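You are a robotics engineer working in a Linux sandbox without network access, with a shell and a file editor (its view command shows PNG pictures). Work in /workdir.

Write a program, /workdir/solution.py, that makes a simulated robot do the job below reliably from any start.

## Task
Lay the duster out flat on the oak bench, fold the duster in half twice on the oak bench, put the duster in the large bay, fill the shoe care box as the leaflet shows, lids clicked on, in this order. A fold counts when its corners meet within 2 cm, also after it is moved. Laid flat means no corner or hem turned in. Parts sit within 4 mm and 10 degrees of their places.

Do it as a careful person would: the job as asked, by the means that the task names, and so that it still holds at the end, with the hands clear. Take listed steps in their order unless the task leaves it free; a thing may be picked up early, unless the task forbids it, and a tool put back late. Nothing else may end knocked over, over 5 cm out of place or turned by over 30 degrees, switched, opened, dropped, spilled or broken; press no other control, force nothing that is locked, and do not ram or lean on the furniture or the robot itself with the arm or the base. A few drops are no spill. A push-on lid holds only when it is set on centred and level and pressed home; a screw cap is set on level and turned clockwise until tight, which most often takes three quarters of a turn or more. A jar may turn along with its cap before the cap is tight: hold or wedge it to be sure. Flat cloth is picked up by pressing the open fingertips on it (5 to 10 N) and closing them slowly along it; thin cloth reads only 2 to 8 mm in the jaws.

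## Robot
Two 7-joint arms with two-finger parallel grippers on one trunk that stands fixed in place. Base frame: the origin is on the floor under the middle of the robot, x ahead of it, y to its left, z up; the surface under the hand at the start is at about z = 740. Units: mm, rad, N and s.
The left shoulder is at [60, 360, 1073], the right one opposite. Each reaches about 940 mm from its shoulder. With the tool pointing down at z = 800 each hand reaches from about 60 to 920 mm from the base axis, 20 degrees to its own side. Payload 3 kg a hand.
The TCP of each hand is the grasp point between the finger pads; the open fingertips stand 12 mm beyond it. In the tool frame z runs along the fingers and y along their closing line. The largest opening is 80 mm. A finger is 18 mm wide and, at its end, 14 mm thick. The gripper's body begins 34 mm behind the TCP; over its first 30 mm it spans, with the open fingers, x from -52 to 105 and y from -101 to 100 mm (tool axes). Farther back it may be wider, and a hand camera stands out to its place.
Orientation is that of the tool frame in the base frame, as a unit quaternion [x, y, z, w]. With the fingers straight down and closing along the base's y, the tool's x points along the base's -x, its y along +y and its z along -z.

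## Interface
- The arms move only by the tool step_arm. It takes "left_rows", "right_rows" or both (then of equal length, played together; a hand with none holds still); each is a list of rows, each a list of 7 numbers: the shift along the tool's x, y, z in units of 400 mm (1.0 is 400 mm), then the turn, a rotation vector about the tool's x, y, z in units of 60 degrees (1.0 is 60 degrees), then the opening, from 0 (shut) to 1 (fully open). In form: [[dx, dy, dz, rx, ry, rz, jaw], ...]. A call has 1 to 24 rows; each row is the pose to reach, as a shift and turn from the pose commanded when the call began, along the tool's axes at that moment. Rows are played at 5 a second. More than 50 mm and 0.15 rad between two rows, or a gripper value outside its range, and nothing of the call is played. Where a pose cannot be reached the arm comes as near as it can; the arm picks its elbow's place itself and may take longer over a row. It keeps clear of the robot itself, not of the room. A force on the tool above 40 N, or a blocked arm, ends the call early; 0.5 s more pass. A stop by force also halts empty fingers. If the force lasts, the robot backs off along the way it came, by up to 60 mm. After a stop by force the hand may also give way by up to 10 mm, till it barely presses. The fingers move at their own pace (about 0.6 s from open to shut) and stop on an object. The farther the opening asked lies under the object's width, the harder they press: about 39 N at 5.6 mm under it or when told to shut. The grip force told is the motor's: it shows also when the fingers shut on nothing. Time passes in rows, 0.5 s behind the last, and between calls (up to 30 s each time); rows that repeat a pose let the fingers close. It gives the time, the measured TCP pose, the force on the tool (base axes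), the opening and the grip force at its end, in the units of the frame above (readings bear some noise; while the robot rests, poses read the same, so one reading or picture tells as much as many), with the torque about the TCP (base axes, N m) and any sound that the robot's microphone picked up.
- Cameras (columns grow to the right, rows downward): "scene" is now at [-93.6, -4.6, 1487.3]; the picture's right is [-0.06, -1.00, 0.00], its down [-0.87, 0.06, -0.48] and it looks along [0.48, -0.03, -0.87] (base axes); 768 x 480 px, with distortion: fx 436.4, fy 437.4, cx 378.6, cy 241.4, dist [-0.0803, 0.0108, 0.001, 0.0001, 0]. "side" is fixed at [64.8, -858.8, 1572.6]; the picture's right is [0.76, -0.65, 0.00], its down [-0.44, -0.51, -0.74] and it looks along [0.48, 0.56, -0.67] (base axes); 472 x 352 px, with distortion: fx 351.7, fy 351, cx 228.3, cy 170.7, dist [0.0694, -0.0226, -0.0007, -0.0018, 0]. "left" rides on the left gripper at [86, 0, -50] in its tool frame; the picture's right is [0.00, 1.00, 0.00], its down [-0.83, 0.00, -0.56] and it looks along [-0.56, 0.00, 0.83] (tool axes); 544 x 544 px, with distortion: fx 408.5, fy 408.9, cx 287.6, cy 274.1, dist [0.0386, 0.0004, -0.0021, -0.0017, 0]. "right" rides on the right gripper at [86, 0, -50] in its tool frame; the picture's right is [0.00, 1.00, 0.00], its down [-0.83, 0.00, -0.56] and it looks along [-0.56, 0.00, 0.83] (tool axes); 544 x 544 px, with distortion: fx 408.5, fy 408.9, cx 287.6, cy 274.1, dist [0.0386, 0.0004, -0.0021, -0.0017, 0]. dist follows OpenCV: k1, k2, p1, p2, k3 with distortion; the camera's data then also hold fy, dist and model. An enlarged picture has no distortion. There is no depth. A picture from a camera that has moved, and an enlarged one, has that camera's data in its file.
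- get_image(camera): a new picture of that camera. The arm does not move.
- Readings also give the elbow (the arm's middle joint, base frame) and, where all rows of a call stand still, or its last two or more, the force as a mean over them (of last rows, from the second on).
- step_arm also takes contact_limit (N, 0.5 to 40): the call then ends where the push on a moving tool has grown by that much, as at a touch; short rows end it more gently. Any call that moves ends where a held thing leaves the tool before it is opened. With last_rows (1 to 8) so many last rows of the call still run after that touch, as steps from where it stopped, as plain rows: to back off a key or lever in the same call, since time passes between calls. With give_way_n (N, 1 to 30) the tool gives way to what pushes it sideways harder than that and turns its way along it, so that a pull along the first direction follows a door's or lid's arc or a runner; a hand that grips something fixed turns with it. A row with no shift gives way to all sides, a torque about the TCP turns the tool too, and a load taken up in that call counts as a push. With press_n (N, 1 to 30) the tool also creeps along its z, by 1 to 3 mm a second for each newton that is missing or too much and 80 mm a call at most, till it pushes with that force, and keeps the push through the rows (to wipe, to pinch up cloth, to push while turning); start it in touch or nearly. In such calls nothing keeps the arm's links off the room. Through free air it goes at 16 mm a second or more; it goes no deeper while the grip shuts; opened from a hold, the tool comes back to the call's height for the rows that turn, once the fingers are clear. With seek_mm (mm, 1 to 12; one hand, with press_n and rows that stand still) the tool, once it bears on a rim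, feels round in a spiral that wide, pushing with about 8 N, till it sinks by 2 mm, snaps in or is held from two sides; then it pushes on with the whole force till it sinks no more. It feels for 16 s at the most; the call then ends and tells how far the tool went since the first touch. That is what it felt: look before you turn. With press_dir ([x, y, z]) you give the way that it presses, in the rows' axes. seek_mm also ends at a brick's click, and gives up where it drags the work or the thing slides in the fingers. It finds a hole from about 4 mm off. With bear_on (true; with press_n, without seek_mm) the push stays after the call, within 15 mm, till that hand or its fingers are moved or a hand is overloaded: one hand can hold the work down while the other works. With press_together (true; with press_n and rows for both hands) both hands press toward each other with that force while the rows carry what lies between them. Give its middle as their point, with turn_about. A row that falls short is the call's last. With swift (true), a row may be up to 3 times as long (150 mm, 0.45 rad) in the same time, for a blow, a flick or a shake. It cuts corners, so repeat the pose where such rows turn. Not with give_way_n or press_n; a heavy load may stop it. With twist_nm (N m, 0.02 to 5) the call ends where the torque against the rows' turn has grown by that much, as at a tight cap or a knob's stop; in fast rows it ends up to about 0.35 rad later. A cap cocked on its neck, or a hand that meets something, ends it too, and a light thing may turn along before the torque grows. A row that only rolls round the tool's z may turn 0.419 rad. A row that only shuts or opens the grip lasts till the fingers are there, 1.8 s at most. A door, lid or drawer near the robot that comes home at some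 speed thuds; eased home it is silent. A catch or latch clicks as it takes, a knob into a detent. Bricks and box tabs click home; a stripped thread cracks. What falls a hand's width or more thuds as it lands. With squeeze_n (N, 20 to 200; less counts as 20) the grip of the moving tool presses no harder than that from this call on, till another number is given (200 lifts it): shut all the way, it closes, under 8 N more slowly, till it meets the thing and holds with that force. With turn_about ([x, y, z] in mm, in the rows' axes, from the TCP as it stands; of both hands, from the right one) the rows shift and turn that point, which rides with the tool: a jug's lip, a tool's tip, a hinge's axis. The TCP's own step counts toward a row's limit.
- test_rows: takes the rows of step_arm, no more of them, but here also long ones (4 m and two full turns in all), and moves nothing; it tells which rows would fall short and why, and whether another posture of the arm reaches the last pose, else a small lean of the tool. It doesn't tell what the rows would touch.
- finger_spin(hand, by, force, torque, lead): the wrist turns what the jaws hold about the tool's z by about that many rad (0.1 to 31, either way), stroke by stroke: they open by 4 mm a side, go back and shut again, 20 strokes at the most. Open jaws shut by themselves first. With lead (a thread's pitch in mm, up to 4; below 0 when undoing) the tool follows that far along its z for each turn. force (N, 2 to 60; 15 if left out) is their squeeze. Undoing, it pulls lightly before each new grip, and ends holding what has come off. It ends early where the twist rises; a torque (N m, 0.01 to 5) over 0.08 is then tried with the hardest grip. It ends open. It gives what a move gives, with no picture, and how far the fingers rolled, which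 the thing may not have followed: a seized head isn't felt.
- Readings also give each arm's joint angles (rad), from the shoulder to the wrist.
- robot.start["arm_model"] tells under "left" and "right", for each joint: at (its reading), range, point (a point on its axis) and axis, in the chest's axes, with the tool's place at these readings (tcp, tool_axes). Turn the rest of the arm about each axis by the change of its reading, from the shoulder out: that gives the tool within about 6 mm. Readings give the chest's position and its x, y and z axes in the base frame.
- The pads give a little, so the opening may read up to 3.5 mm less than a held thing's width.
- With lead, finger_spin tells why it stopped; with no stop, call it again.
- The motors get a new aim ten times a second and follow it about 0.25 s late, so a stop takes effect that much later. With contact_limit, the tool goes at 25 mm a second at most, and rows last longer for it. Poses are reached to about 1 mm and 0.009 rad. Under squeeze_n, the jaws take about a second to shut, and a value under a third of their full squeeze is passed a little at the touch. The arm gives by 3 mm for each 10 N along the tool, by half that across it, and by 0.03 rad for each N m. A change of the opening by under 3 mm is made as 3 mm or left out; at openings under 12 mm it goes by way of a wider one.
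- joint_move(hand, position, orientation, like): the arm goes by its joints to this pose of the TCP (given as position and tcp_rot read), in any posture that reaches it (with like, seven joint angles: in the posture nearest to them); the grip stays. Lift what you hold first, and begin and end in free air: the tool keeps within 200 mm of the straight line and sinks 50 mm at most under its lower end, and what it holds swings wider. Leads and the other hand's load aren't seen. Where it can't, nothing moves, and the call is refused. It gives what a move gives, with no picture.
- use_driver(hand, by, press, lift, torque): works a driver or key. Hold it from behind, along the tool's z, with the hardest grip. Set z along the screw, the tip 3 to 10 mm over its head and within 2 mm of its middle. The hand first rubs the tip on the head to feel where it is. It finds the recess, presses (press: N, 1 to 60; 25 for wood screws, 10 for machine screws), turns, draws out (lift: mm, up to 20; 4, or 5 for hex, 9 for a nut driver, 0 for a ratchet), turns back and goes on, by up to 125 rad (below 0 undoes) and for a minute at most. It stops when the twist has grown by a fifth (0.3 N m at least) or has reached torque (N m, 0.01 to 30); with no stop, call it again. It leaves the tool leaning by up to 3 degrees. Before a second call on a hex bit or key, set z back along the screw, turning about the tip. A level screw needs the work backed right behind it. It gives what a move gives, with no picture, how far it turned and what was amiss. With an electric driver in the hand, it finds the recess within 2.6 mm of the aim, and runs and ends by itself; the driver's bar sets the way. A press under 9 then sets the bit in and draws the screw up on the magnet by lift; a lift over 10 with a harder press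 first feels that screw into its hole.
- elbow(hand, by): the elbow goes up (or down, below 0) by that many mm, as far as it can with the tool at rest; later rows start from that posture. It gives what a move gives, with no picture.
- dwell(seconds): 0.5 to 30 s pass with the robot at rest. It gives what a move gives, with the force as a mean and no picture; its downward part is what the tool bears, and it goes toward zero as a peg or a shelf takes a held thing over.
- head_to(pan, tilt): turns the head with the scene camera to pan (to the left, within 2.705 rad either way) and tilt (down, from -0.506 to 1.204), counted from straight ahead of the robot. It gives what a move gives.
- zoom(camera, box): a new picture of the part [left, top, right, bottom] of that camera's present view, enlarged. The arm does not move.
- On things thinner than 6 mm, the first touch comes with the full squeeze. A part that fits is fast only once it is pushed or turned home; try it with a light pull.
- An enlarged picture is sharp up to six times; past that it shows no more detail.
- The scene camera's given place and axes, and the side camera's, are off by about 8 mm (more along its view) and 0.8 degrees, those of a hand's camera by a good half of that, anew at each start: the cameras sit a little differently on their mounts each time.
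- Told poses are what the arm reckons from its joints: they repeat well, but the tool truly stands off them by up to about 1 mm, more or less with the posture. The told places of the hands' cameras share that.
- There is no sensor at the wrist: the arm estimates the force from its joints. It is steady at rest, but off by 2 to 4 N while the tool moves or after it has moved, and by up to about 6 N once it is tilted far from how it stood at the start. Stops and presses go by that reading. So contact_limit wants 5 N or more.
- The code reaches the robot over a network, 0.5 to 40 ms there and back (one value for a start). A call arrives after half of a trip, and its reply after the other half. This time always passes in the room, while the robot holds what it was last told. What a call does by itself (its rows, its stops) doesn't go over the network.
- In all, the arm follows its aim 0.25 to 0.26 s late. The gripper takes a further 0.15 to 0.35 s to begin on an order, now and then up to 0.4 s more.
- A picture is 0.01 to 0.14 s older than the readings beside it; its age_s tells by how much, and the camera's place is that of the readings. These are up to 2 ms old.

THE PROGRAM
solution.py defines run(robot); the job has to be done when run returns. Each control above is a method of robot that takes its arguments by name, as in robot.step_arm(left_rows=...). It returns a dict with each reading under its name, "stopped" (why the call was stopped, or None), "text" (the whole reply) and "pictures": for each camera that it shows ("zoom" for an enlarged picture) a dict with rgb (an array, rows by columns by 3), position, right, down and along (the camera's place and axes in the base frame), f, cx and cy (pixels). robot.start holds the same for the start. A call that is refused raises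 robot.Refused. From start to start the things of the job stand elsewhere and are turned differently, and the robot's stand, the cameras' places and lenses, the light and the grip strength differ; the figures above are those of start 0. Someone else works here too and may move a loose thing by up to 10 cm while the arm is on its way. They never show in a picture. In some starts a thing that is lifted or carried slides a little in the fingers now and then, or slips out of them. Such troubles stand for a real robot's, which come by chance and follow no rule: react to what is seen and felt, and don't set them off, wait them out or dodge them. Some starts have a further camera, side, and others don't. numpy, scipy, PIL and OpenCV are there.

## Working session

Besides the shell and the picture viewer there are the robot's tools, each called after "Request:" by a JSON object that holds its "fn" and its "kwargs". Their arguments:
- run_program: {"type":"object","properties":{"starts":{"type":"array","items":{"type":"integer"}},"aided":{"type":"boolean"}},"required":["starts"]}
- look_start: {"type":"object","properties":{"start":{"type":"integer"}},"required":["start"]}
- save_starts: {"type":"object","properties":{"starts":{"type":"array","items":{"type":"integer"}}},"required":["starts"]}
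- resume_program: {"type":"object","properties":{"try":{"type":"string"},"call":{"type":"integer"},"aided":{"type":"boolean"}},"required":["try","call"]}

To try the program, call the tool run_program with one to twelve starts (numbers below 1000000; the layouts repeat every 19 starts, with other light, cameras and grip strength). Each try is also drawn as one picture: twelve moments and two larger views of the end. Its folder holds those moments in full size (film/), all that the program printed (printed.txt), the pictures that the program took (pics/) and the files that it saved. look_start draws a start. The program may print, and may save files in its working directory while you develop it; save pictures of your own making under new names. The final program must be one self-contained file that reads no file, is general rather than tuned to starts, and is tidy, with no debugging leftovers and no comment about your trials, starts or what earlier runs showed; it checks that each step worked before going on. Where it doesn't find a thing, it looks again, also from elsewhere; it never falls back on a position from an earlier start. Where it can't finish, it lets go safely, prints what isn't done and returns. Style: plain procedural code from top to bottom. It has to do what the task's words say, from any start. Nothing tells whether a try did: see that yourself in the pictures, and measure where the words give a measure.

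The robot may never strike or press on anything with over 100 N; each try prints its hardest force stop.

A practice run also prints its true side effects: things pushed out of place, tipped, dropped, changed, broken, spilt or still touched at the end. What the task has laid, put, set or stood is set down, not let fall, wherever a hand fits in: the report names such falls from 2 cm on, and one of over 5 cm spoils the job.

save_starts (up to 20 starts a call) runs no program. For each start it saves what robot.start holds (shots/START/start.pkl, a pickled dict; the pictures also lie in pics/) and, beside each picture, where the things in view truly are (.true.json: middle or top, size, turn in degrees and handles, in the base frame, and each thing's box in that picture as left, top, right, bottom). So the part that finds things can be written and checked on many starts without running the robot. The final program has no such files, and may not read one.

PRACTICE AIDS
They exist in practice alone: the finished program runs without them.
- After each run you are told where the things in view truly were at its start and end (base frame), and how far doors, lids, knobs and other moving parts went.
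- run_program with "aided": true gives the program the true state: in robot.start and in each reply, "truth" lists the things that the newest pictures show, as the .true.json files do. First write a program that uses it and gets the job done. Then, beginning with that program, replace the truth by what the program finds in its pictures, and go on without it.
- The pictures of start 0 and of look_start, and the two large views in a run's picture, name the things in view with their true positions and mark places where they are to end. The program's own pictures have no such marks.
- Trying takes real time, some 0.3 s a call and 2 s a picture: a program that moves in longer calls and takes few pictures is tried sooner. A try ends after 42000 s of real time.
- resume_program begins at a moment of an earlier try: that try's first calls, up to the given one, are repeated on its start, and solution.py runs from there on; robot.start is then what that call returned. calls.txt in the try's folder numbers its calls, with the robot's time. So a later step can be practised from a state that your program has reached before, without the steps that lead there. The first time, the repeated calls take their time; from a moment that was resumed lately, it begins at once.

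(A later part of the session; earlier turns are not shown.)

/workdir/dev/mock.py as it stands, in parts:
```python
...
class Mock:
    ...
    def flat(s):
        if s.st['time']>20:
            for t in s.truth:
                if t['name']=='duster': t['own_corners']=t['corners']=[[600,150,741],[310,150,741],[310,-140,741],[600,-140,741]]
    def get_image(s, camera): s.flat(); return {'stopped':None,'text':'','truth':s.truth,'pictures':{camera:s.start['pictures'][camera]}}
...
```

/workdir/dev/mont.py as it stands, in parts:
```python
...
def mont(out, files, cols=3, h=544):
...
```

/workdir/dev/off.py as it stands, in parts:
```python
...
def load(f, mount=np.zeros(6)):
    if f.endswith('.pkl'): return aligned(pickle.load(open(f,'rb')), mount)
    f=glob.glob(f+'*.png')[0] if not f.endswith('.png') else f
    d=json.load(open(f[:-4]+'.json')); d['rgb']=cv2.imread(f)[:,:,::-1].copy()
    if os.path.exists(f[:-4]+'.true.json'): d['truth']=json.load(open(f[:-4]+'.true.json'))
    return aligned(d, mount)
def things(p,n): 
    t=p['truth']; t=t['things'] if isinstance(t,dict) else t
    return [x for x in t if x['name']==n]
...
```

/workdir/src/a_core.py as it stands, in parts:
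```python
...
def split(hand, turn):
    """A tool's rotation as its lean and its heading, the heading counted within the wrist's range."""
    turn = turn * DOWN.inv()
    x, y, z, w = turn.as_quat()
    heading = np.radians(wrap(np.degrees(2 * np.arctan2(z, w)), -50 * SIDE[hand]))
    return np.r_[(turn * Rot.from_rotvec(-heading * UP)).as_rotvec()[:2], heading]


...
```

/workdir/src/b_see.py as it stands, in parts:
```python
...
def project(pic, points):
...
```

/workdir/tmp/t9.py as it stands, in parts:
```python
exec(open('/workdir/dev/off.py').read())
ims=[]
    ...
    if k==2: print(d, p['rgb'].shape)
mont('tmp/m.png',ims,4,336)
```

Request:
{"fn": "run_program", "kwargs": {"starts": [0,1,2,3,5,6,7,9,11,12,15,18], "aided": true}}

```text
start 0: the program ran to its end; ended at 24 s after 16 calls; force stops 0; side effects: sc cloth is still touched; picture: runs/022_start0/film.png
truly, at the start (base frame, mm): duster middle [439.0, -38.0, 758.0], its own corners [[504.0, -127.0, 757.0], [449.0, -74.0, 741.0], [364.0, -21.0, 741.0], [402.0, -136.0, 746.0]], 27% lying open; oak bench top [645.0, -62.0, 740.0], turned -90.0 degrees; large bay top [488.0, -406.0, 748.0], turned -96.0 degrees; shoe care box middle [550.0, -412.0, 758.0], turned -96.0 degrees; polish tin middle [471.0, 247.0, 755.0], turned -94.0 degrees; polish tin middle [482.0, 397.0, 755.0], turned -94.0 degrees; polish tin middle [476.0, 322.0, 755.0], turned -94.0 degrees; polish dauber middle [692.0, 326.0, 790.0], turned -94.0 degrees; polish dauber middle [697.0, 386.0, 790.0], turned -94.0 degrees; shining brush middle [631.0, 270.0, 763.0], turned -94.0 degrees; polish lid middle [561.0, 316.0, 750.0], turned -94.0 degrees; polish lid middle [555.0, 241.0, 750.0], turned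 -94.0 degrees; polish lid middle [567.0, 390.0, 750.0], turned -94.0 degrees; polish tray middle [576.0, 315.0, 756.0], turned -94.0 degrees; shoe care leaflet middle [775.0, -62.0, 873.0], turned -90.0 degrees
truly, at the end (base frame, mm): duster middle [212.0, 1.0, 964.0], its own corners [[247.0, 129.0, 1092.0], [227.0, 120.0, 808.0], [193.0, -163.0, 842.0], [231.0, -106.0, 1087.0]], 15% lying open; oak bench top [645.0, -62.0, 740.0], turned -90.0 degrees; large bay top [488.0, -406.0, 748.0], turned -96.0 degrees; shoe care box middle [550.0, -412.0, 758.0], turned -96.0 degrees; polish tin middle [471.0, 247.0, 755.0], turned -94.0 degrees; polish tin middle [482.0, 397.0, 755.0], turned -94.0 degrees; polish tin middle [476.0, 322.0, 755.0], turned -94.0 degrees; polish dauber middle [692.0, 326.0, 790.0], turned -94.0 degrees; polish dauber middle [697.0, 386.0, 790.0], turned -94.0 degrees; shining brush middle [631.0, 270.0, 763.0], turned -94.0 degrees; polish lid middle [561.0, 316.0, 750.0], turned -94.0 degrees; polish lid middle [555.0, 241.0, 750.0], turned -94.0 degrees; polish lid middle [567.0, 390.0, 750.0], turned -94.0 degrees

start 1: the program ran to its end; ended at 110 s after 63 calls; force stops 0; side effects: none; picture: runs/022_start1/film.png
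truly, at the start (base frame, mm): duster middle [539.0, -138.0, 758.0], its own corners [[604.0, -227.0, 757.0], [549.0, -174.0, 741.0], [464.0, -121.0, 741.0], [502.0, -236.0, 746.0]], 27% lying open; oak bench top [745.0, -162.0, 740.0], turned -90.0 degrees; large bay top [546.0, -499.0, 748.0], turned -82.0 degrees; shoe care box middle [608.0, -490.0, 758.0], turned -82.0 degrees; polish tin middle [563.0, 116.0, 755.0], turned -91.0 degrees; polish tin middle [564.0, 266.0, 755.0], turned -91.0 degrees; polish tin middle [564.0, 191.0, 755.0], turned -91.0 degrees; polish dauber middle [779.0, 209.0, 790.0], turned -91.0 degrees; polish dauber middle [779.0, 269.0, 790.0], turned -91.0 degrees; shining brush middle [721.0, 149.0, 763.0], turned -91.0 degrees; polish lid middle [649.0, 190.0, 750.0], turned -91.0 degrees; polish lid middle [648.0, 115.0, 750.0], turned -91.0 degrees; polish lid middle [649.0, 265.0, 750.0], turned -91.0 degrees; polish tray middle [664.0, 190.0, 756.0], turned -91.0 degrees
truly, at the end (base frame, mm): duster middle [545.0, -429.0, 753.0], its own corners [[607.0, -291.0, 741.0], [599.0, -287.0, 746.0], [622.0, -562.0, 749.0], [600.0, -543.0, 749.0]], 48% lying open; oak bench top [745.0, -162.0, 740.0], turned -90.0 degrees; large bay top [546.0, -499.0, 748.0], turned -82.0 degrees; shoe care box middle [608.0, -490.0, 758.0], turned -82.0 degrees; polish tin middle [564.0, 147.0, 755.0], turned -94.0 degrees; polish tin middle [575.0, 296.0, 755.0], turned -94.0 degrees; polish tin middle [570.0, 222.0, 755.0], turned -94.0 degrees; polish dauber middle [785.0, 225.0, 790.0], turned -94.0 degrees; polish dauber middle [790.0, 285.0, 790.0], turned -94.0 degrees; shining brush middle [724.0, 170.0, 763.0], turned -94.0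 degrees; polish lid middle [654.0, 215.0, 750.0], turned -94.0 degrees; polish lid middle [649.0, 141.0, 750.0], turned -94.0 degrees; polish lid middle [660.0, 290.0, 750.0], turned -94.0 degrees; polish tray middle [669.0, 214.0, 756.0], turned -94.0 degrees; yellow t-shirt middle [842.0, 449.0, 772.0], its own corners (two of the hem, then the upper outer ends) [[921.0, 453.0, 741.0], [849.0, 445.0, 741.0], [793.0, 548.0, 741.0], [897.0, 372.0, 741.0]], the middle of its top edge [758.0, 472.0, 745.0], 20% lying open

start 2: the program ran to its end; ended at 107 s after 63 calls; force stops 0; side effects: none; picture: runs/022_start2/film.png
truly, at the start (base frame, mm): duster middle [539.0, 62.0, 758.0], its own corners [[604.0, -27.0, 757.0], [549.0, 26.0, 741.0], [464.0, 79.0, 741.0], [502.0, -36.0, 746.0]], 27% lying open; oak bench top [745.0, 38.0, 740.0], turned -90.0 degrees; large bay top [617.0, -260.0, 748.0], turned -98.0 degrees; shoe care box middle [679.0, -268.0, 758.0], turned -98.0 degrees; polish tin middle [560.0, 293.0, 755.0], turned -90.0 degrees; polish tin middle [560.0, 443.0, 755.0], turned -90.0 degrees; polish tin middle [560.0, 368.0, 755.0], turned -90.0 degrees; polish dauber middle [775.0, 388.0, 790.0], turned -90.0 degrees; polish dauber middle [775.0, 448.0, 790.0], turned -90.0 degrees; shining brush middle [718.0, 328.0, 763.0], turned -90.0 degrees; polish lid middle [645.0, 368.0, 750.0], turned -90.0 degrees; polish lid middle [645.0, 293.0, 750.0], turned -90.0 degrees; polish lid middle [645.0, 443.0, 750.0], turned -90.0 degrees; shoe care leaflet middle [875.0, 38.0, 873.0], turned -90.0 degrees
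truly, at the end (base frame, mm): duster middle [615.0, -229.0, 759.0], its own corners [[671.0, -148.0, 745.0], [697.0, -159.0, 783.0], [681.0, -170.0, 777.0], [688.0, -301.0, 758.0]], 31% lying open; oak bench top [745.0, 38.0, 740.0], turned -90.0 degrees; large bay top [617.0, -260.0, 748.0], turned -98.0 degrees; shoe care box middle [679.0, -268.0, 758.0], turned -98.0 degrees; polish tin middle [560.0, 293.0, 755.0], turned -90.0 degrees; polish tin middle [560.0, 443.0, 755.0], turned -90.0 degrees; polish tin middle [560.0, 368.0, 755.0], turned -90.0 degrees; polish dauber middle [775.0, 388.0, 790.0], turned -90.0 degrees; polish dauber middle [775.0, 448.0, 790.0], turned -90.0 degrees; shining brush middle [718.0, 328.0, 763.0], turned -90.0 degrees; polish lid middle [645.0, 368.0, 750.0], turned -90.0 degrees; polish lid middle [645.0, 293.0, 750.0], turned -90.0 degrees; polish lid middle [645.0, 443.0, 750.0], turned -90.0 degrees; polish tray middle [660.0, 368.0, 756.0], turned -90.0 degrees; yellow t-shirt middle [842.0, 649.0, 772.0], its own corners (two of the hem, then the upper outer ends) [[921.0, 653.0, 741.0], [849.0, 645.0, 741.0], [793.0, 748.0, 741.0], [896.0, 572.0, 741.0]], the middle of its top edge [758.0, 672.0, 745.0], 20% lying open

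start 3: the program ran to its end; ended at 110 s after 63 calls; force stops 0; side effects: none; picture: runs/022_start3/film.png
truly, at the start (base frame, mm): duster middle [539.0, -38.0, 758.0], its own corners [[604.0, -127.0, 757.0], [549.0, -74.0, 741.0], [464.0, -21.0, 741.0], [502.0, -136.0, 746.0]], 27% lying open; oak bench top [745.0, -62.0, 740.0], turned -90.0 degrees; large bay top [568.0, -354.0, 748.0], turned -105.0 degrees; shoe care box middle [629.0, -370.0, 758.0], turned -105.0 degrees; polish tin middle [574.0, 218.0, 755.0], turned -91.0 degrees; polish tin middle [576.0, 368.0, 755.0], turned -91.0 degrees; polish tin middle [575.0, 293.0, 755.0], turned -91.0 degrees; polish dauber middle [790.0, 310.0, 790.0], turned -91.0 degrees; polish dauber middle [791.0, 370.0, 790.0], turned -91.0 degrees; shining brush middle [733.0, 251.0, 763.0], turned -91.0 degrees; polish lid middle [660.0, 292.0, 750.0], turned -91.0 degrees; polish lid middle [659.0, 217.0, 750.0], turned -91.0 degrees; polish lid middle [661.0, 367.0, 750.0], turned -91.0 degrees; polish tray middle [675.0, 292.0, 756.0], turned -91.0 degrees; shoe care leaflet middle [875.0, -62.0, 873.0], turned -90.0 degrees
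truly, at the end (base frame, mm): duster middle [569.0, -338.0, 755.0], its own corners [[655.0, -277.0, 749.0], [647.0, -292.0, 760.0], [644.0, -274.0, 761.0], [646.0, -311.0, 771.0]], 25% lying open; oak bench top [745.0, -62.0, 740.0], turned -90.0 degrees; large bay top [568.0, -354.0, 748.0], turned -105.0 degrees; shoe care box middle [629.0, -370.0, 758.0], turned -105.0 degrees; polish tin middle [574.0, 218.0, 755.0], turned -91.0 degrees; polish tin middle [576.0, 368.0, 755.0], turned -91.0 degrees; polish tin middle [575.0, 293.0, 755.0], turned -91.0 degrees; polish dauber middle [790.0, 310.0, 790.0], turned -91.0 degrees; polish dauber middle [791.0, 370.0, 790.0], turned -91.0 degrees; shining brush middle [733.0, 251.0, 763.0], turned -91.0 degrees; polish lid middle [660.0, 292.0, 750.0], turned -91.0 degrees; polish lid middle [659.0, 217.0, 750.0], turned -91.0 degrees; polish lid middle [661.0, 367.0, 750.0], turned -91.0 degrees; polish tray middle [675.0, 292.0, 756.0], turned -91.0 degrees; yellow t-shirt middle [842.0, 549.0, 772.0], its own corners (two of the hem, then the upper outer ends) [[921.0, 553.0, 741.0], [849.0, 545.0, 741.0], [793.0, 648.0, 741.0], [896.0, 472.0, 741.0]], the middle of its top edge [758.0, 572.0, 745.0], 20% lying open

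start 5: the program ran to its end; ended at 109 s after 63 calls; force stops 0; side effects: none; picture: runs/022_start5/film.png
truly, at the start (base frame, mm): duster middle [489.0, 62.0, 758.0], its own corners [[554.0, -27.0, 757.0], [499.0, 26.0, 741.0], [414.0, 79.0, 741.0], [452.0, -36.0, 746.0]], 27% lying open; oak bench top [695.0, 38.0, 740.0], turned -90.0 degrees; large bay top [540.0, -303.0, 748.0], turned -97.0 degrees; shoe care box middle [602.0, -311.0, 758.0], turned -97.0 degrees; polish tin middle [507.0, 316.0, 755.0], turned -95.0 degrees; polish tin middle [520.0, 466.0, 755.0], turned -95.0 degrees; polish tin middle [513.0, 391.0, 755.0], turned -95.0 degrees; polish dauber middle [729.0, 392.0, 790.0], turned -95.0 degrees; polish dauber middle [734.0, 452.0, 790.0], turned -95.0 degrees; shining brush middle [667.0, 338.0, 763.0], turned -95.0 degrees; polish lid middle [598.0, 384.0, 750.0], turned -95.0 degrees; polish lid middle [591.0, 309.0, 750.0], turned -95.0 degrees; polish lid middle [605.0, 458.0, 750.0], turned -95.0 degrees; polish tray middle [613.0, 382.0, 756.0], turned -95.0 degrees; shoe care leaflet middle [825.0, 38.0, 873.0], turned -90.0 degrees
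truly, at the end (base frame, mm): duster middle [538.0, -289.0, 754.0], its own corners [[614.0, -222.0, 749.0], [605.0, -221.0, 752.0], [618.0, -232.0, 759.0], [621.0, -253.0, 760.0]], 27% lying open; oak bench top [695.0, 38.0, 740.0], turned -90.0 degrees; large bay top [540.0, -303.0, 748.0], turned -97.0 degrees; shoe care box middle [602.0, -311.0, 758.0], turned -97.0 degrees; polish tin middle [507.0, 316.0, 755.0], turned -95.0 degrees; polish tin middle [520.0, 466.0, 755.0], turned -95.0 degrees; polish tin middle [513.0, 391.0, 755.0], turned -95.0 degrees; polish dauber middle [729.0, 392.0, 790.0], turned -95.0 degrees; polish dauber middle [734.0, 452.0, 790.0], turned -95.0 degrees; shining brush middle [667.0, 338.0, 763.0], turned -95.0 degrees; polish lid middle [598.0, 384.0, 750.0], turned -95.0 degrees; polish lid middle [591.0, 309.0, 750.0], turned -95.0 degrees; polish lid middle [605.0, 458.0, 750.0], turned -95.0 degrees; polish tray middle [613.0, 382.0, 756.0], turned -95.0 degrees; yellow t-shirt middle [792.0, 649.0, 772.0], its own corners (two of the hem, then the upper outer ends) [[871.0, 653.0, 741.0], [799.0, 645.0, 741.0], [743.0, 748.0, 741.0], [846.0, 572.0, 741.0]], the middle of its top edge [708.0, 672.0, 745.0], 20% lying open

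start 6: the program ran to its end; ended at 47 s after 26 calls; force stops 0; side effects: sc cloth is still touched; picture: runs/022_start6/film.png
truly, at the start (base frame, mm): duster middle [439.0, 12.0, 758.0], its own corners [[504.0, -77.0, 757.0], [449.0, -24.0, 741.0], [364.0, 29.0, 741.0], [402.0, -86.0, 746.0]], 27% lying open; oak bench top [645.0, -12.0, 740.0], turned -90.0 degrees; large bay top [481.0, -314.0, 748.0], turned -121.0 degrees; shoe care box middle [535.0, -346.0, 758.0], turned -121.0 degrees; polish tin middle [474.0, 269.0, 755.0], turned -90.0 degrees; polish tin middle [473.0, 419.0, 755.0], turned -90.0 degrees; polish tin middle [473.0, 344.0, 755.0], turned -90.0 degrees; polish dauber middle [688.0, 366.0, 790.0], turned -90.0 degrees; polish dauber middle [688.0, 426.0, 790.0], turned -90.0 degrees; shining brush middle [632.0, 305.0, 763.0], turned -90.0 degrees; polish lid middle [558.0, 344.0, 750.0], turned -90.0 degrees; polish lid middle [559.0, 269.0, 750.0], turned -90.0 degrees; polish lid middle [558.0, 419.0, 750.0], turned -90.0 degrees; polish tray middle [573.0, 345.0, 756.0], turned -90.0 degrees; shoe care leaflet middle [775.0, -12.0, 873.0], turned -90.0 degrees
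truly, at the end (base frame, mm): duster middle [224.0, 38.0, 957.0], its own corners [[293.0, 147.0, 1085.0], [246.0, 158.0, 807.0], [225.0, -110.0, 817.0], [246.0, -73.0, 1083.0]], 14% lying open; oak bench top [645.0, -12.0, 740.0], turned -90.0 degrees; large bay top [481.0, -314.0, 748.0], turned -121.0 degrees; shoe care box middle [535.0, -346.0, 758.0], turned -121.0 degrees; polish tin middle [474.0, 269.0, 755.0], turned -90.0 degrees; polish tin middle [473.0, 419.0, 755.0], turned -90.0 degrees; polish tin middle [473.0, 344.0, 755.0], turned -90.0 degrees; polish dauber middle [688.0, 366.0, 790.0], turned -90.0 degrees; polish dauber middle [688.0, 426.0, 790.0], turned -90.0 degrees; shining brush middle [632.0, 305.0, 763.0], turned -90.0 degrees; polish lid middle [558.0, 344.0, 750.0], turned -90.0 degrees; polish lid middle [559.0, 269.0, 750.0], turned -90.0 degrees; polish lid middle [558.0, 419.0, 750.0], turned -90.0 degrees

start 7: the program ran to its end; ended at 25 s after 16 calls; force stops 0; side effects: sc cloth is still touched; picture: runs/022_start7/film.png
truly, at the start (base frame, mm): duster middle [439.0, -38.0, 758.0], its own corners [[504.0, -127.0, 757.0], [449.0, -74.0, 741.0], [364.0, -21.0, 741.0], [402.0, -136.0, 746.0]], 27% lying open; oak bench top [645.0, -62.0, 740.0], turned -90.0 degrees; large bay top [466.0, -317.0, 748.0], turned -117.0 degrees; shoe care box middle [522.0, -345.0, 758.0], turned -117.0 degrees; polish tin middle [493.0, 231.0, 755.0], turned -91.0 degrees; polish tin middle [494.0, 381.0, 755.0], turned -91.0 degrees; polish tin middle [493.0, 306.0, 755.0], turned -91.0 degrees; polish dauber middle [709.0, 324.0, 790.0], turned -91.0 degrees; polish dauber middle [709.0, 384.0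, 790.0], turned -91.0 degrees; shining brush middle [651.0, 264.0, 763.0], turned -91.0 degrees; polish lid middle [578.0, 305.0, 750.0], turned -91.0 degrees; polish lid middle [578.0, 230.0, 750.0], turned -91.0 degrees; polish lid middle [579.0, 380.0, 750.0], turned -91.0 degrees; polish tray middle [593.0, 305.0, 756.0], turned -91.0 degrees; shoe care leaflet middle [781.0, -58.0, 873.0], turned -90.0 degrees
truly, at the end (base frame, mm): duster middle [255.0, -10.0, 962.0], its own corners [[273.0, 119.0, 1093.0], [315.0, 79.0, 824.0], [237.0, -171.0, 837.0], [267.0, -116.0, 1085.0]], 13% lying open; oak bench top [645.0, -62.0, 740.0], turned -90.0 degrees; large bay top [466.0, -317.0, 748.0], turned -117.0 degrees; shoe care box middle [522.0, -345.0, 758.0], turned -117.0 degrees; polish tin middle [493.0, 231.0, 755.0], turned -91.0 degrees; polish tin middle [494.0, 381.0, 755.0], turned -91.0 degrees; polish tin middle [493.0, 306.0, 755.0], turned -91.0 degrees; polish dauber middle [709.0, 324.0, 790.0], turned -91.0 degrees; polish dauber middle [709.0, 384.0, 790.0], turned -91.0 degrees; shining brush middle [651.0, 264.0, 763.0], turned -91.0 degrees; polish lid middle [578.0, 305.0, 750.0], turned -91.0 degrees; polish lid middle [578.0, 230.0, 750.0], turned -91.0 degrees; polish lid middle [579.0, 380.0, 750.0], turned -91.0 degrees

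start 9: the program ran to its end; ended at 103 s after 63 calls; force stops 0; side effects: none; picture: runs/022_start9/film.png
truly, at the start (base frame, mm): duster middle [489.0, 62.0, 758.0], its own corners [[554.0, -27.0, 757.0], [499.0, 26.0, 741.0], [414.0, 79.0, 741.0], [452.0, -36.0, 746.0]], 27% lying open; oak bench top [695.0, 38.0, 740.0], turned -90.0 degrees; large bay top [555.0, -264.0, 748.0], turned -121.0 degrees; shoe care box middle [609.0, -296.0, 758.0], turned -121.0 degrees; polish tin middle [538.0, 334.0, 755.0], turned -93.0 degrees; polish tin middle [546.0, 484.0, 755.0], turned -93.0 degrees; polish tin middle [542.0, 409.0, 755.0], turned -93.0 degrees; polish dauber middle [758.0, 418.0, 790.0], turned -93.0 degrees; polish dauber middle [761.0, 478.0, 790.0], turned -93.0 degrees; shining brush middle [698.0, 361.0, 763.0], turned -93.0 degrees; polish lid middle [627.0, 405.0, 750.0], turned -93.0 degrees; polish lid middle [623.0, 330.0, 750.0], turned -93.0 degrees; polish lid middle [631.0, 480.0, 750.0], turned -93.0 degrees; polish tray middle [642.0, 404.0, 756.0], turned -93.0 degrees; shoe care leaflet middle [835.0, 43.0, 873.0], turned -90.0 degrees
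truly, at the end (base frame, mm): duster middle [577.0, -229.0, 759.0], its own corners [[685.0, -209.0, 778.0], [570.0, -283.0, 769.0], [580.0, -359.0, 749.0], [684.0, -238.0, 771.0]], 33% lying open; oak bench top [695.0, 38.0, 740.0], turned -90.0 degrees; large bay top [555.0, -264.0, 748.0], turned -121.0 degrees; shoe care box middle [609.0, -296.0, 758.0], turned -121.0 degrees; polish tin middle [538.0, 334.0, 755.0], turned -93.0 degrees; polish tin middle [546.0, 484.0, 755.0], turned -93.0 degrees; polish tin middle [542.0, 409.0, 755.0], turned -93.0 degrees; polish dauber middle [758.0, 418.0, 790.0], turned -93.0 degrees; polish dauber middle [761.0, 478.0, 790.0], turned -93.0 degrees; shining brush middle [698.0, 361.0, 763.0], turned -93.0 degrees; polish lid middle [627.0, 405.0, 750.0], turned -93.0 degrees; polish lid middle [623.0, 330.0, 750.0], turned -93.0 degrees; polish lid middle [631.0, 480.0, 750.0], turned -93.0 degrees; polish tray middle [642.0, 404.0, 756.0], turned -93.0 degrees; yellow t-shirt middle [792.0, 649.0, 772.0], its own corners (two of the hem, then the upper outer ends) [[871.0, 653.0, 741.0], [799.0, 645.0, 741.0], [743.0, 748.0, 741.0], [846.0, 572.0, 741.0]], the middle of its top edge [708.0, 672.0, 745.0], 20% lying open

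start 11: the program ran to its end; ended at 113 s after 71 calls; force stops 1, the hardest at 40 N; side effects: none; picture: runs/022_start11/film.png
truly, at the start (base frame, mm): duster middle [439.0, -88.0, 758.0], its own corners [[504.0, -177.0, 757.0], [449.0, -124.0, 741.0], [364.0, -71.0, 741.0], [402.0, -186.0, 746.0]], 27% lying open; oak bench top [645.0, -112.0, 740.0], turned -90.0 degrees; large bay top [478.0, -354.0, 748.0], turned -117.0 degrees; shoe care box middle [534.0, -382.0, 758.0], turned -117.0 degrees; polish tin middle [478.0, 170.0, 755.0], turned -87.0 degrees; polish tin middle [470.0, 319.0, 755.0], turned -87.0 degrees; polish tin middle [474.0, 245.0, 755.0], turned -87.0 degrees; polish dauber middle [688.0, 276.0, 790.0], turned -87.0 degrees; polish dauber middle [685.0, 336.0, 790.0], turned -87.0 degrees; shining brush middle [634.0, 213.0, 763.0], turned -87.0 degrees; polish lid middle [559.0, 249.0, 750.0], turned -87.0 degrees; polish lid middle [563.0, 174.0, 750.0], turned -87.0 degrees; polish lid middle [555.0, 324.0, 750.0], turned -87.0 degrees; polish tray middle [574.0, 250.0, 756.0], turned -87.0 degrees; shoe care leaflet middle [775.0, -112.0, 873.0], turned -90.0 degrees
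truly, at the end (base frame, mm): duster middle [504.0, -283.0, 760.0], its own corners [[532.0, -280.0, 775.0], [530.0, -376.0, 759.0], [565.0, -235.0, 741.0], [552.0, -213.0, 741.0]], 35% lying open; oak bench top [645.0, -112.0, 740.0], turned -90.0 degrees; large bay top [475.0, -362.0, 748.0], turned -116.0 degrees; shoe care box middle [531.0, -389.0, 758.0], turned -116.0 degrees; polish tin middle [478.0, 170.0, 755.0], turned -87.0 degrees; polish tin middle [470.0, 319.0, 755.0], turned -87.0 degrees; polish tin middle [474.0, 245.0, 755.0], turned -87.0 degrees; polish dauber middle [688.0, 276.0, 790.0], turned -87.0 degrees; polish dauber middle [685.0, 336.0, 790.0], turned -87.0 degrees; shining brush middle [634.0, 213.0, 763.0], turned -87.0 degrees; polish lid middle [559.0, 249.0, 750.0], turned -87.0 degrees; polish lid middle [563.0, 174.0, 750.0], turned -87.0 degrees; polish lid middle [555.0, 324.0, 750.0], turned -87.0 degrees; polish tray middle [574.0, 250.0, 756.0], turned -87.0 degrees; yellow t-shirt middle [742.0, 499.0, 772.0], its own corners (two of the hem, then the upper outer ends) [[821.0, 503.0, 741.0], [749.0, 495.0, 741.0], [693.0, 598.0, 741.0], [797.0, 422.0, 741.0]], the middle of its top edge [658.0, 522.0, 745.0], 20% lying open; shoe care leaflet middle [775.0, -112.0, 873.0], turned -90.0 degrees

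start 12: the program ran to its end; ended at 47 s after 26 calls; force stops 0; side effects: sc cloth is still touched; picture: runs/022_start12/film.png
truly, at the start (base frame, mm): duster middle [439.0, -138.0, 758.0], its own corners [[504.0, -227.0, 757.0], [449.0, -174.0, 741.0], [364.0, -121.0, 741.0], [402.0, -236.0, 746.0]], 27% lying open; oak bench top [645.0, -162.0, 740.0], turned -90.0 degrees; large bay top [458.0, -450.0, 748.0], turned -115.0 degrees; shoe care box middle [515.0, -475.0, 758.0], turned -115.0 degrees; polish tin middle [458.0, 122.0, 755.0], turned -94.0 degrees; polish tin middle [469.0, 272.0, 755.0], turned -94.0 degrees; polish tin middle [464.0, 197.0, 755.0], turned -94.0 degrees; polish dauber middle [680.0, 201.0, 790.0], turned -94.0 degrees; polish dauber middle [684.0, 261.0, 790.0], turned -94.0 degrees; shining brush middle [618.0, 145.0, 763.0], turned -94.0 degrees; polish lid middle [549.0, 190.0, 750.0], turned -94.0 degrees; polish lid middle [543.0, 116.0, 750.0], turned -94.0 degrees; polish lid middle [554.0, 265.0, 750.0], turned -94.0 degrees; shoe care leaflet middle [788.0, -174.0, 873.0], turned -92.0 degrees; polish tray middle [563.0, 189.0, 756.0], turned -94.0 degrees
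truly, at the end (base frame, mm): duster middle [273.0, -119.0, 957.0], its own corners [[286.0, 43.0, 1088.0], [252.0, 5.0, 802.0], [246.0, -280.0, 830.0], [306.0, -222.0, 1085.0]], 19% lying open; oak bench top [645.0, -162.0, 740.0], turned -90.0 degrees; large bay top [458.0, -450.0, 748.0], turned -115.0 degrees; shoe care box middle [515.0, -475.0, 758.0], turned -115.0 degrees; polish tin middle [458.0, 122.0, 755.0], turned -94.0 degrees; polish tin middle [469.0, 272.0, 755.0], turned -94.0 degrees; polish tin middle [464.0, 197.0, 755.0], turned -94.0 degrees; polish dauber middle [680.0, 201.0, 790.0], turned -94.0 degrees; polish dauber middle [684.0, 261.0, 790.0], turned -94.0 degrees; shining brush middle [618.0, 145.0, 763.0], turned -94.0 degrees; polish lid middle [549.0, 190.0, 750.0], turned -94.0 degrees; polish lid middle [543.0, 116.0, 750.0], turned -94.0 degrees; polish lid middle [554.0, 265.0, 750.0], turned -94.0 degrees

start 15: the program ran to its end; ended at 118 s after 63 calls; force stops 0; side effects: none; picture: runs/022_start15/film.png
truly, at the start (base frame, mm): duster middle [589.0, 12.0, 758.0], its own corners [[654.0, -77.0, 757.0], [599.0, -23.0, 741.0], [514.0, 29.0, 741.0], [552.0, -86.0, 746.0]], 27% lying open; oak bench top [795.0, -12.0, 740.0], turned -90.0 degrees; large bay top [605.0, -251.0, 748.0], turned -112.0 degrees; shoe care box middle [664.0, -274.0, 758.0], turned -112.0 degrees; polish tin middle [608.0, 295.0, 755.0], turned -98.0 degrees; polish tin middle [629.0, 443.0, 755.0], turned -98.0 degrees; polish tin middle [619.0, 369.0, 755.0], turned -98.0 degrees; polish dauber middle [835.0, 359.0, 790.0], turned -98.0 degrees; polish dauber middle [843.0, 418.0, 790.0], turned -98.0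 degrees; shining brush middle [770.0, 307.0, 763.0], turned -98.0 degrees; polish lid middle [703.0, 357.0, 750.0], turned -98.0 degrees; polish lid middle [692.0, 283.0, 750.0], turned -98.0 degrees; polish lid middle [713.0, 431.0, 750.0], turned -98.0 degrees; polish tray middle [718.0, 355.0, 756.0], turned -98.0 degrees
truly, at the end (base frame, mm): duster middle [624.0, -156.0, 757.0], its own corners [[688.0, -35.0, 741.0], [643.0, -80.0, 763.0], [550.0, -137.0, 782.0], [667.0, -194.0, 760.0]], 38% lying open; oak bench top [795.0, -12.0, 740.0], turned -90.0 degrees; large bay top [605.0, -251.0, 748.0], turned -112.0 degrees; shoe care box middle [664.0, -274.0, 758.0], turned -112.0 degrees; polish tin middle [608.0, 295.0, 755.0], turned -98.0 degrees; polish tin middle [629.0, 443.0, 755.0], turned -98.0 degrees; polish tin middle [619.0, 369.0, 755.0], turned -98.0 degrees; polish dauber middle [835.0, 359.0, 790.0], turned -98.0 degrees; polish dauber middle [843.0, 418.0, 790.0], turned -98.0 degrees; shining brush middle [770.0, 307.0, 763.0], turned -98.0 degrees; polish lid middle [703.0, 357.0, 750.0], turned -98.0 degrees; polish lid middle [692.0, 283.0, 750.0], turned -98.0 degrees; polish lid middle [713.0, 431.0, 750.0], turned -98.0 degrees; polish tray middle [718.0, 355.0, 756.0], turned -98.0 degrees; yellow t-shirt middle [892.0, 599.0, 772.0], its own corners (two of the hem, then the upper outer ends) [[971.0, 604.0, 741.0], [899.0, 595.0, 741.0], [843.0, 698.0, 741.0], [946.0, 522.0, 741.0]], the middle of its top edge [808.0, 622.0, 745.0], 20% lying open

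start 18: the program ran to its end; ended at 121 s after 63 calls; force stops 0; side effects: none; picture: runs/022_start18/film.png
truly, at the start (base frame, mm): duster middle [489.0, 62.0, 758.0], its own corners [[554.0, -27.0, 757.0], [499.0, 26.0, 741.0], [414.0, 79.0, 741.0], [452.0, -36.0, 746.0]], 27% lying open; oak bench top [695.0, 38.0, 740.0], turned -90.0 degrees; large bay top [502.0, -258.0, 748.0], turned -100.0 degrees; shoe care box middle [563.0, -268.0, 758.0], turned -100.0 degrees; polish tin middle [516.0, 358.0, 755.0], turned -99.0 degrees; polish tin middle [541.0, 506.0, 755.0], turned -99.0 degrees; polish tin middle [529.0, 432.0, 755.0], turned -99.0 degrees; polish dauber middle [744.0, 416.0, 790.0], turned -99.0 degrees; polish dauber middle [754.0, 476.0, 790.0], turned -99.0 degrees; shining brush middle [678.0, 367.0, 763.0], turned -99.0 degrees; polish lid middle [612.0, 418.0, 750.0], turned -99.0 degrees; polish lid middle [600.0, 344.0, 750.0], turned -99.0 degrees; polish lid middle [625.0, 492.0, 750.0], turned -99.0 degrees; polish tray middle [627.0, 416.0, 756.0], turned -99.0 degrees; shoe care leaflet middle [825.0, 38.0, 873.0], turned -90.0 degrees
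truly, at the end (base frame, mm): duster middle [509.0, -257.0, 763.0], its own corners [[564.0, -212.0, 749.0], [565.0, -207.0, 750.0], [563.0, -189.0, 753.0], [570.0, -288.0, 753.0]], 18% lying open; oak bench top [695.0, 38.0, 740.0], turned -90.0 degrees; large bay top [502.0, -258.0, 748.0], turned -100.0 degrees; shoe care box middle [563.0, -268.0, 758.0], turned -100.0 degrees; polish tin middle [516.0, 358.0, 755.0], turned -99.0 degrees; polish tin middle [541.0, 506.0, 755.0], turned -99.0 degrees; polish tin middle [529.0, 432.0, 755.0], turned -99.0 degrees; polish dauber middle [744.0, 416.0, 790.0], turned -99.0 degrees; polish dauber middle [754.0, 476.0, 790.0], turned -99.0 degrees; shining brush middle [678.0, 367.0, 763.0], turned -99.0 degrees; polish lid middle [612.0, 418.0, 750.0], turned -99.0 degrees; polish lid middle [600.0, 344.0, 750.0], turned -99.0 degrees; polish lid middle [625.0, 492.0, 750.0], turned -99.0 degrees; polish tray middle [627.0, 416.0, 756.0], turned -99.0 degrees; yellow t-shirt middle [792.0, 649.0, 772.0], its own corners (two of the hem, then the upper outer ends) [[871.0, 653.0, 741.0], [799.0, 645.0, 741.0], [743.0, 748.0, 741.0], [846.0, 572.0, 741.0]], the middle of its top edge [708.0, 672.0, 745.0], 20% lying open
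```

```bash
cd /workdir && for k in 0 6 7 12; do echo "== $k"; grep -E "TEXT|span|Error|Stuck|CLOTH b" runs/022_start$k/log.txt | cut -c1-330; done; for k in 1 2 3 5 9 11 15 18; do echo "== $k"; grep -E "VARIANT|span|CLOTH [bc]|DRAG|ERR|END [shm]|pinch[12]|reach" runs/022_start$k/log.txt | cut -d' ' -f2- | cut -c1-130; done
```

```text
== 0
14|22 span 255 242.0 [1.8,2.2] [[1.0,-5.7,0.20],[1.7,4.4,-0.70]]
15|24   TEXT left hand out of reach, approached as far as the arm can: row 5 (row 5: the arm would meet the other arm; short by 17.0 mm and 0.052 rad) / right hand out of reach, approached as far as the arm can: row 5 (row 5: the arm would meet the other arm; short by 9.0 mm and 0.017 rad)
== 6
14|23 span 255 240.6 [1.8,2.2] [[0.70,-4.7,-0.70],[0.50,5.0,-1.2]]
19|33 CLOTH b [[573,160,741],[301,190,741],[274,-104,745],[565,-89,741]] 0.91 761.0
24|44 span 215 173.8 [1.8,2.4] [[0.80,-3.5,0.20],[0.40,2.7,-1.6]]
25|47   TEXT left hand out of reach, approached as far as the arm can: row 5 (row 5: the arm would meet the other arm; short by 17.0 mm and 0.052 rad)
== 7
14|23 span 255 243.0 [1.8,2.1] [[1.4,-5.6,-0.90],[-0.20,5.7,0.20]]
15|25   TEXT left hand out of reach, approached as far as the arm can: row 5 (row 5: the arm would meet the other arm; short by 12.0 mm and 0.035 rad) / right hand out of reach, approached as far as the arm can: row 5 (row 5: the arm would meet the other arm; short by 12.0 mm and 0.035 rad) / stopped in row 5 (left hand): the ar
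== 12
14|24 span 255 238.4 [1.9,2.0] [[1.8,-4.8,0.20],[-0.70,3.5,-1.8]]
19|34 CLOTH b [[582,7,763],[307,46,741],[271,-248,746],[564,-245,741]] 0.92 764.0
24|45 span 215 180.3 [1.7,2.4] [[2.6,-1.6,1.0],[1.5,5.1,-1.6]]
25|47   TEXT left hand out of reach, approached as far as the arm can: row 3 (row 3: the arm would meet the other arm; short by 9.0 mm and 0.0 rad)
== 1
VARIANT 14 42 spine
span 255 245.6 [1.8,2.2] [[1.8,-6.8,0.30],[0.60,4.4,0.50]]
CLOTH b [[673,7,741],[401,40,741],[375,-255,747],[666,-243,741]] 0.92 763.0
span 267 233.0 [1.8,1.8] [[0.40,-5.7,1.8],[0.50,3.9,0.50]]
CLOTH c [[670,41,741],[379,26,741],[390,-268,747],[674,-238,741]] 0.99 754.0
DRAG1 [[-19.0,2.0,0.00],[-14.0,-1.0,0.00]]
ERR1 42 [[-9.0,4.0,10.0],[9.0,5.0,13.0]]
DRAG2 [0.00,0.00,0.00]
ERR2 [[-9.0,4.0,10.0],[9.0,-277.0,13.0],[1.0,-283.0,0.00]] xy 287 3d 287
END spine xy 276 3d 276 [[-56,213,-7],[-66,-71,14],[65,-73,1],[88,197,-7]]
== 2
VARIANT 14 70 spine
span 255 239.9 [1.8,1.9] [[0.10,-4.0,-0.40],[-1.6,3.9,-0.30]]
CLOTH b [[672,157,741],[401,191,741],[374,-103,745],[663,-92,741]] 0.92 764.0
span 267 231.1 [2.1,2.2] [[-1.2,-5.3,0.00],[0.30,3.7,1.6]]
CLOTH c [[666,150,746],[385,182,741],[390,-113,746],[680,-81,741]] 0.95 759.0
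DRAG1 [[-16.0,6.0,-3.0],[-18.0,1.0,0.00]]
ERR1 70 [[24.0,12.0,11.0],[18.0,5.0,13.0]]
DRAG2 [0.00,0.00,-1.0]
ERR2 [[27.0,22.0,6.0],[14.0,7.0,8.0],[24.0,-159.0,8.0]] xy 181 3d 181
END spine xy 154 3d 154 [[-83,-31,6],[64,-62,13],[64,110,35],[-88,127,18]]
== 3
VARIANT 40 14 spine
span 255 247.6 [1.9,2.4] [[-1.8,-3.9,-1.9],[0.90,2.7,0.50]]
CLOTH b [[682,115,761],[406,145,741],[382,-150,746],[674,-135,741]] 0.93 765.0
span 215 173.8 [1.9,2.1] [[-0.70,-4.3,0.40],[-0.20,2.4,0.60]]
CLOTH c [[670,137,741],[377,119,741],[396,-174,747],[687,-138,741]] 0.99 750.0
DRAG1 [[-19.0,7.0,0.00],[-12.0,-2.0,0.00]]
ERR1 14 [[-12.0,-4.0,18.0],[-1.0,1.0,2.0]]
DRAG2 [-9.0,-27.0,0.00]
ERR2 [[-7.0,-6.0,13.0],[-20.0,22.0,9.0],[-7.0,-4.0,23.0]] xy 31 3d 32
END spine xy 37 3d 41 [[-68,-57,12],[68,-57,13],[63,96,1],[-83,80,3]]
== 5
VARIANT 40 42 spine
  TEXT right hand out of reach, approached as far as the arm can: row 9 (row 9: the arm would meet the other arm; short by 7.0 mm 
span 255 243.8 [1.7,2.2] [[-0.40,-4.9,-0.10],[-0.10,3.8,0.20]]
CLOTH b [[624,148,754],[348,189,741],[327,-105,745],[617,-87,741]] 0.93 767.0
span 215 162.3 [2.0,2.0] [[-1.7,-8.1,1.1],[0.30,5.9,-1.0]]
CLOTH c [[612,186,741],[322,168,741],[347,-125,746],[634,-80,741]] 0.97 754.0
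DRAG1 [[-20.0,5.0,0.00],[-20.0,-10.0,0.00]]
ERR1 42 [[-5.0,-1.0,11.0],[2.0,11.0,8.0]]
DRAG2 [-3.0,-8.0,0.00]
ERR2 [[-3.0,0.00,6.0],[-8.0,4.0,18.0],[-73.0,-106.0,5.0]] xy 129 3d 129
END spine xy 36 3d 37 [[-69,-58,1],[55,-64,13],[63,89,1],[-84,88,3]]
== 9
VARIANT 14 42 hems
span 255 242.1 [1.8,2.0] [[-0.60,-3.7,0.30],[-0.40,4.7,-0.30]]
CLOTH b [[626,144,754],[349,192,741],[322,-102,746],[613,-94,741]] 0.93 768.0
span 267 225.1 [1.8,2.0] [[0.10,-3.1,1.7],[-0.50,4.6,-0.40]]
CLOTH c [[618,198,742],[328,179,741],[339,-112,747],[625,-81,741]] 1.0 752.0
DRAG1 [[-22.0,6.0,-1.0],[-17.0,4.0,0.00]]
ERR1 42 [[-10.0,3.0,17.0],[35.0,5.0,0.00]]
DRAG2 [-4.0,14.0,0.00]
ERR2 [[35.0,2.0,0.00],[-32.0,53.0,31.0],[48.0,157.0,0.00]] xy 164 3d 164
END hems xy 183 3d 185 [[-90,53,6],[69,-68,1],[96,88,23],[-30,168,-5]]
== 11
VARIANT 14 70 hems
pinch1 right [439.1,-178.2,753.8] F [-4.0,-0.90,6.5] open 0.00 20.4
pinch2 right [443.0,-175.3,753.8] F [-1.6,1.3,6.8] open 2.4 28.6
span 255 242.0 [1.8,2.4] [[1.5,-7.6,2.9],[-2.5,5.3,0.10]]
CLOTH b [[585,68,745],[318,102,741],[274,-190,746],[566,-188,741]] 0.91 764.0
span 267 250.8 [2.4,2.4] [[-2.0,-8.8,-0.30],[-2.0,4.6,0.50]]
CLOTH c [[565,66,741],[285,80,741],[288,-213,747],[574,-184,741]] 0.97 754.0
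DRAG1 [[-8.0,-1.0,1.0],[-17.0,-12.0,0.00]]
ERR1 70 [[4.0,1.0,14.0],[8.0,0.00,15.0]]
DRAG2 [0.00,0.00,0.00]
ERR2 [[6.0,3.0,16.0],[4.0,47.0,33.0],[34.0,149.0,1.0]] xy 153 3d 153
END hems xy 164 3d 165 [[-123,119,5],[-7,-55,28],[76,-27,6],[-1,204,-4]]
== 15
VARIANT 40 42 middle
span 255 242.6 [1.9,2.1] [[2.0,-5.3,-0.60],[0.10,5.7,1.7]]
CLOTH b [[732,158,742],[475,63,741],[423,-93,746],[712,-87,741]] 0.78 757.0
span 215 173.2 [1.9,2.3] [[0.70,-3.8,-0.10],[-0.50,2.9,0.70]]
CLOTH c [[714,206,741],[432,173,757],[442,-109,747],[718,-72,741]] 0.99 757.0
DRAG1 [[-7.0,-9.0,0.00],[-11.0,-14.0,0.00]]
ERR1 42 [[-48.0,-36.0,26.0],[10.0,13.0,2.0]]
DRAG2 [-2.0,-15.0,0.00]
ERR2 [[-51.0,-34.0,15.0],[-35.0,-30.0,41.0],[0.00,-175.0,0.00]] xy 175 3d 175
END middle xy 172 3d 176 [[-137,168,-6],[-22,-17,8],[90,60,9],[-5,230,-7]]
== 18
VARIANT 40 70 middle
span 255 248.4 [1.8,2.3] [[-0.20,-4.6,0.50],[-0.70,3.9,0.20]]
CLOTH b [[632,161,760],[357,197,741],[333,-99,746],[623,-83,741]] 0.93 763.0
span 215 169.8 [1.8,2.3] [[-0.80,-5.2,0.10],[-0.30,3.9,0.50]]
CLOTH c [[612,189,741],[321,163,741],[349,-131,747],[635,-86,741]] 0.99 753.0
DRAG1 [[-21.0,2.0,0.00],[-16.0,1.0,0.00]]
ERR1 70 [[-5.0,-2.0,5.0],[7.0,6.0,14.0]]
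DRAG2 [0.00,-1.0,0.00]
ERR2 [[-5.0,-1.0,2.0],[-20.0,18.0,3.0],[24.0,-181.0,0.00]] xy 204 3d 204
END middle xy 99 3d 99 [[-55,-34,16],[75,-56,1],[48,77,5],[-61,35,3]]
```

```bash
cd /workdir && cat > dev/stages.py <<'E'
# usage: stages.py run starts(comma) names(comma) [cell px]
exec(open('/workdir/dev/off.py').read())
run, starts, names = sys.argv[1], sys.argv[2].split(','), sys.argv[3].split(','); W = int(sys.argv[4]) if len(sys.argv) > 4 else 300
ims = []
for k in starts:
    for n in names:
        f = f'runs/{run}_start{k}/my_{n}.pkl' if '_' not in k else f'runs/{k}/my_{n}.pkl'
        if not os.path.exists(f): ims.append(np.zeros((W, W, 3), np.uint8)); continue
        p = load(f); d = things(p, 'duster'); im = p['rgb'][:, :, ::-1].copy()
        if d and im.shape[0] != im.shape[1]:
            uv = project(p, np.array(d[0]['own_corners'] + d[0]['corners'])); (x0, y0), (x1, y1) = uv.min(0), uv.max(0)
            s = int(max(x1 - x0, y1 - y0) + 50); im = cv2.getRectSubPix(im, (s, s), (float(x0 + x1) / 2, float(y0 + y1) / 2))
        im = cv2.resize(im, (W, W), interpolation=cv2.INTER_AREA if im.shape[0] > W else cv2.INTER_CUBIC)
        cv2.putText(im, f'{k[-10:]}:{n}', (3, 14), 0, 0.5, (255, 255, 0), 1, cv2.LINE_AA); ims.append(im)
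mont('tmp/m.png', ims, int(sys.argv[5]) if len(sys.argv) > 5 else len(names), W)
E
python3 dev/stages.py 022 1,2,3,5,9,18 c,f,g1,h,i,m 260
```

```text
(no output)
```

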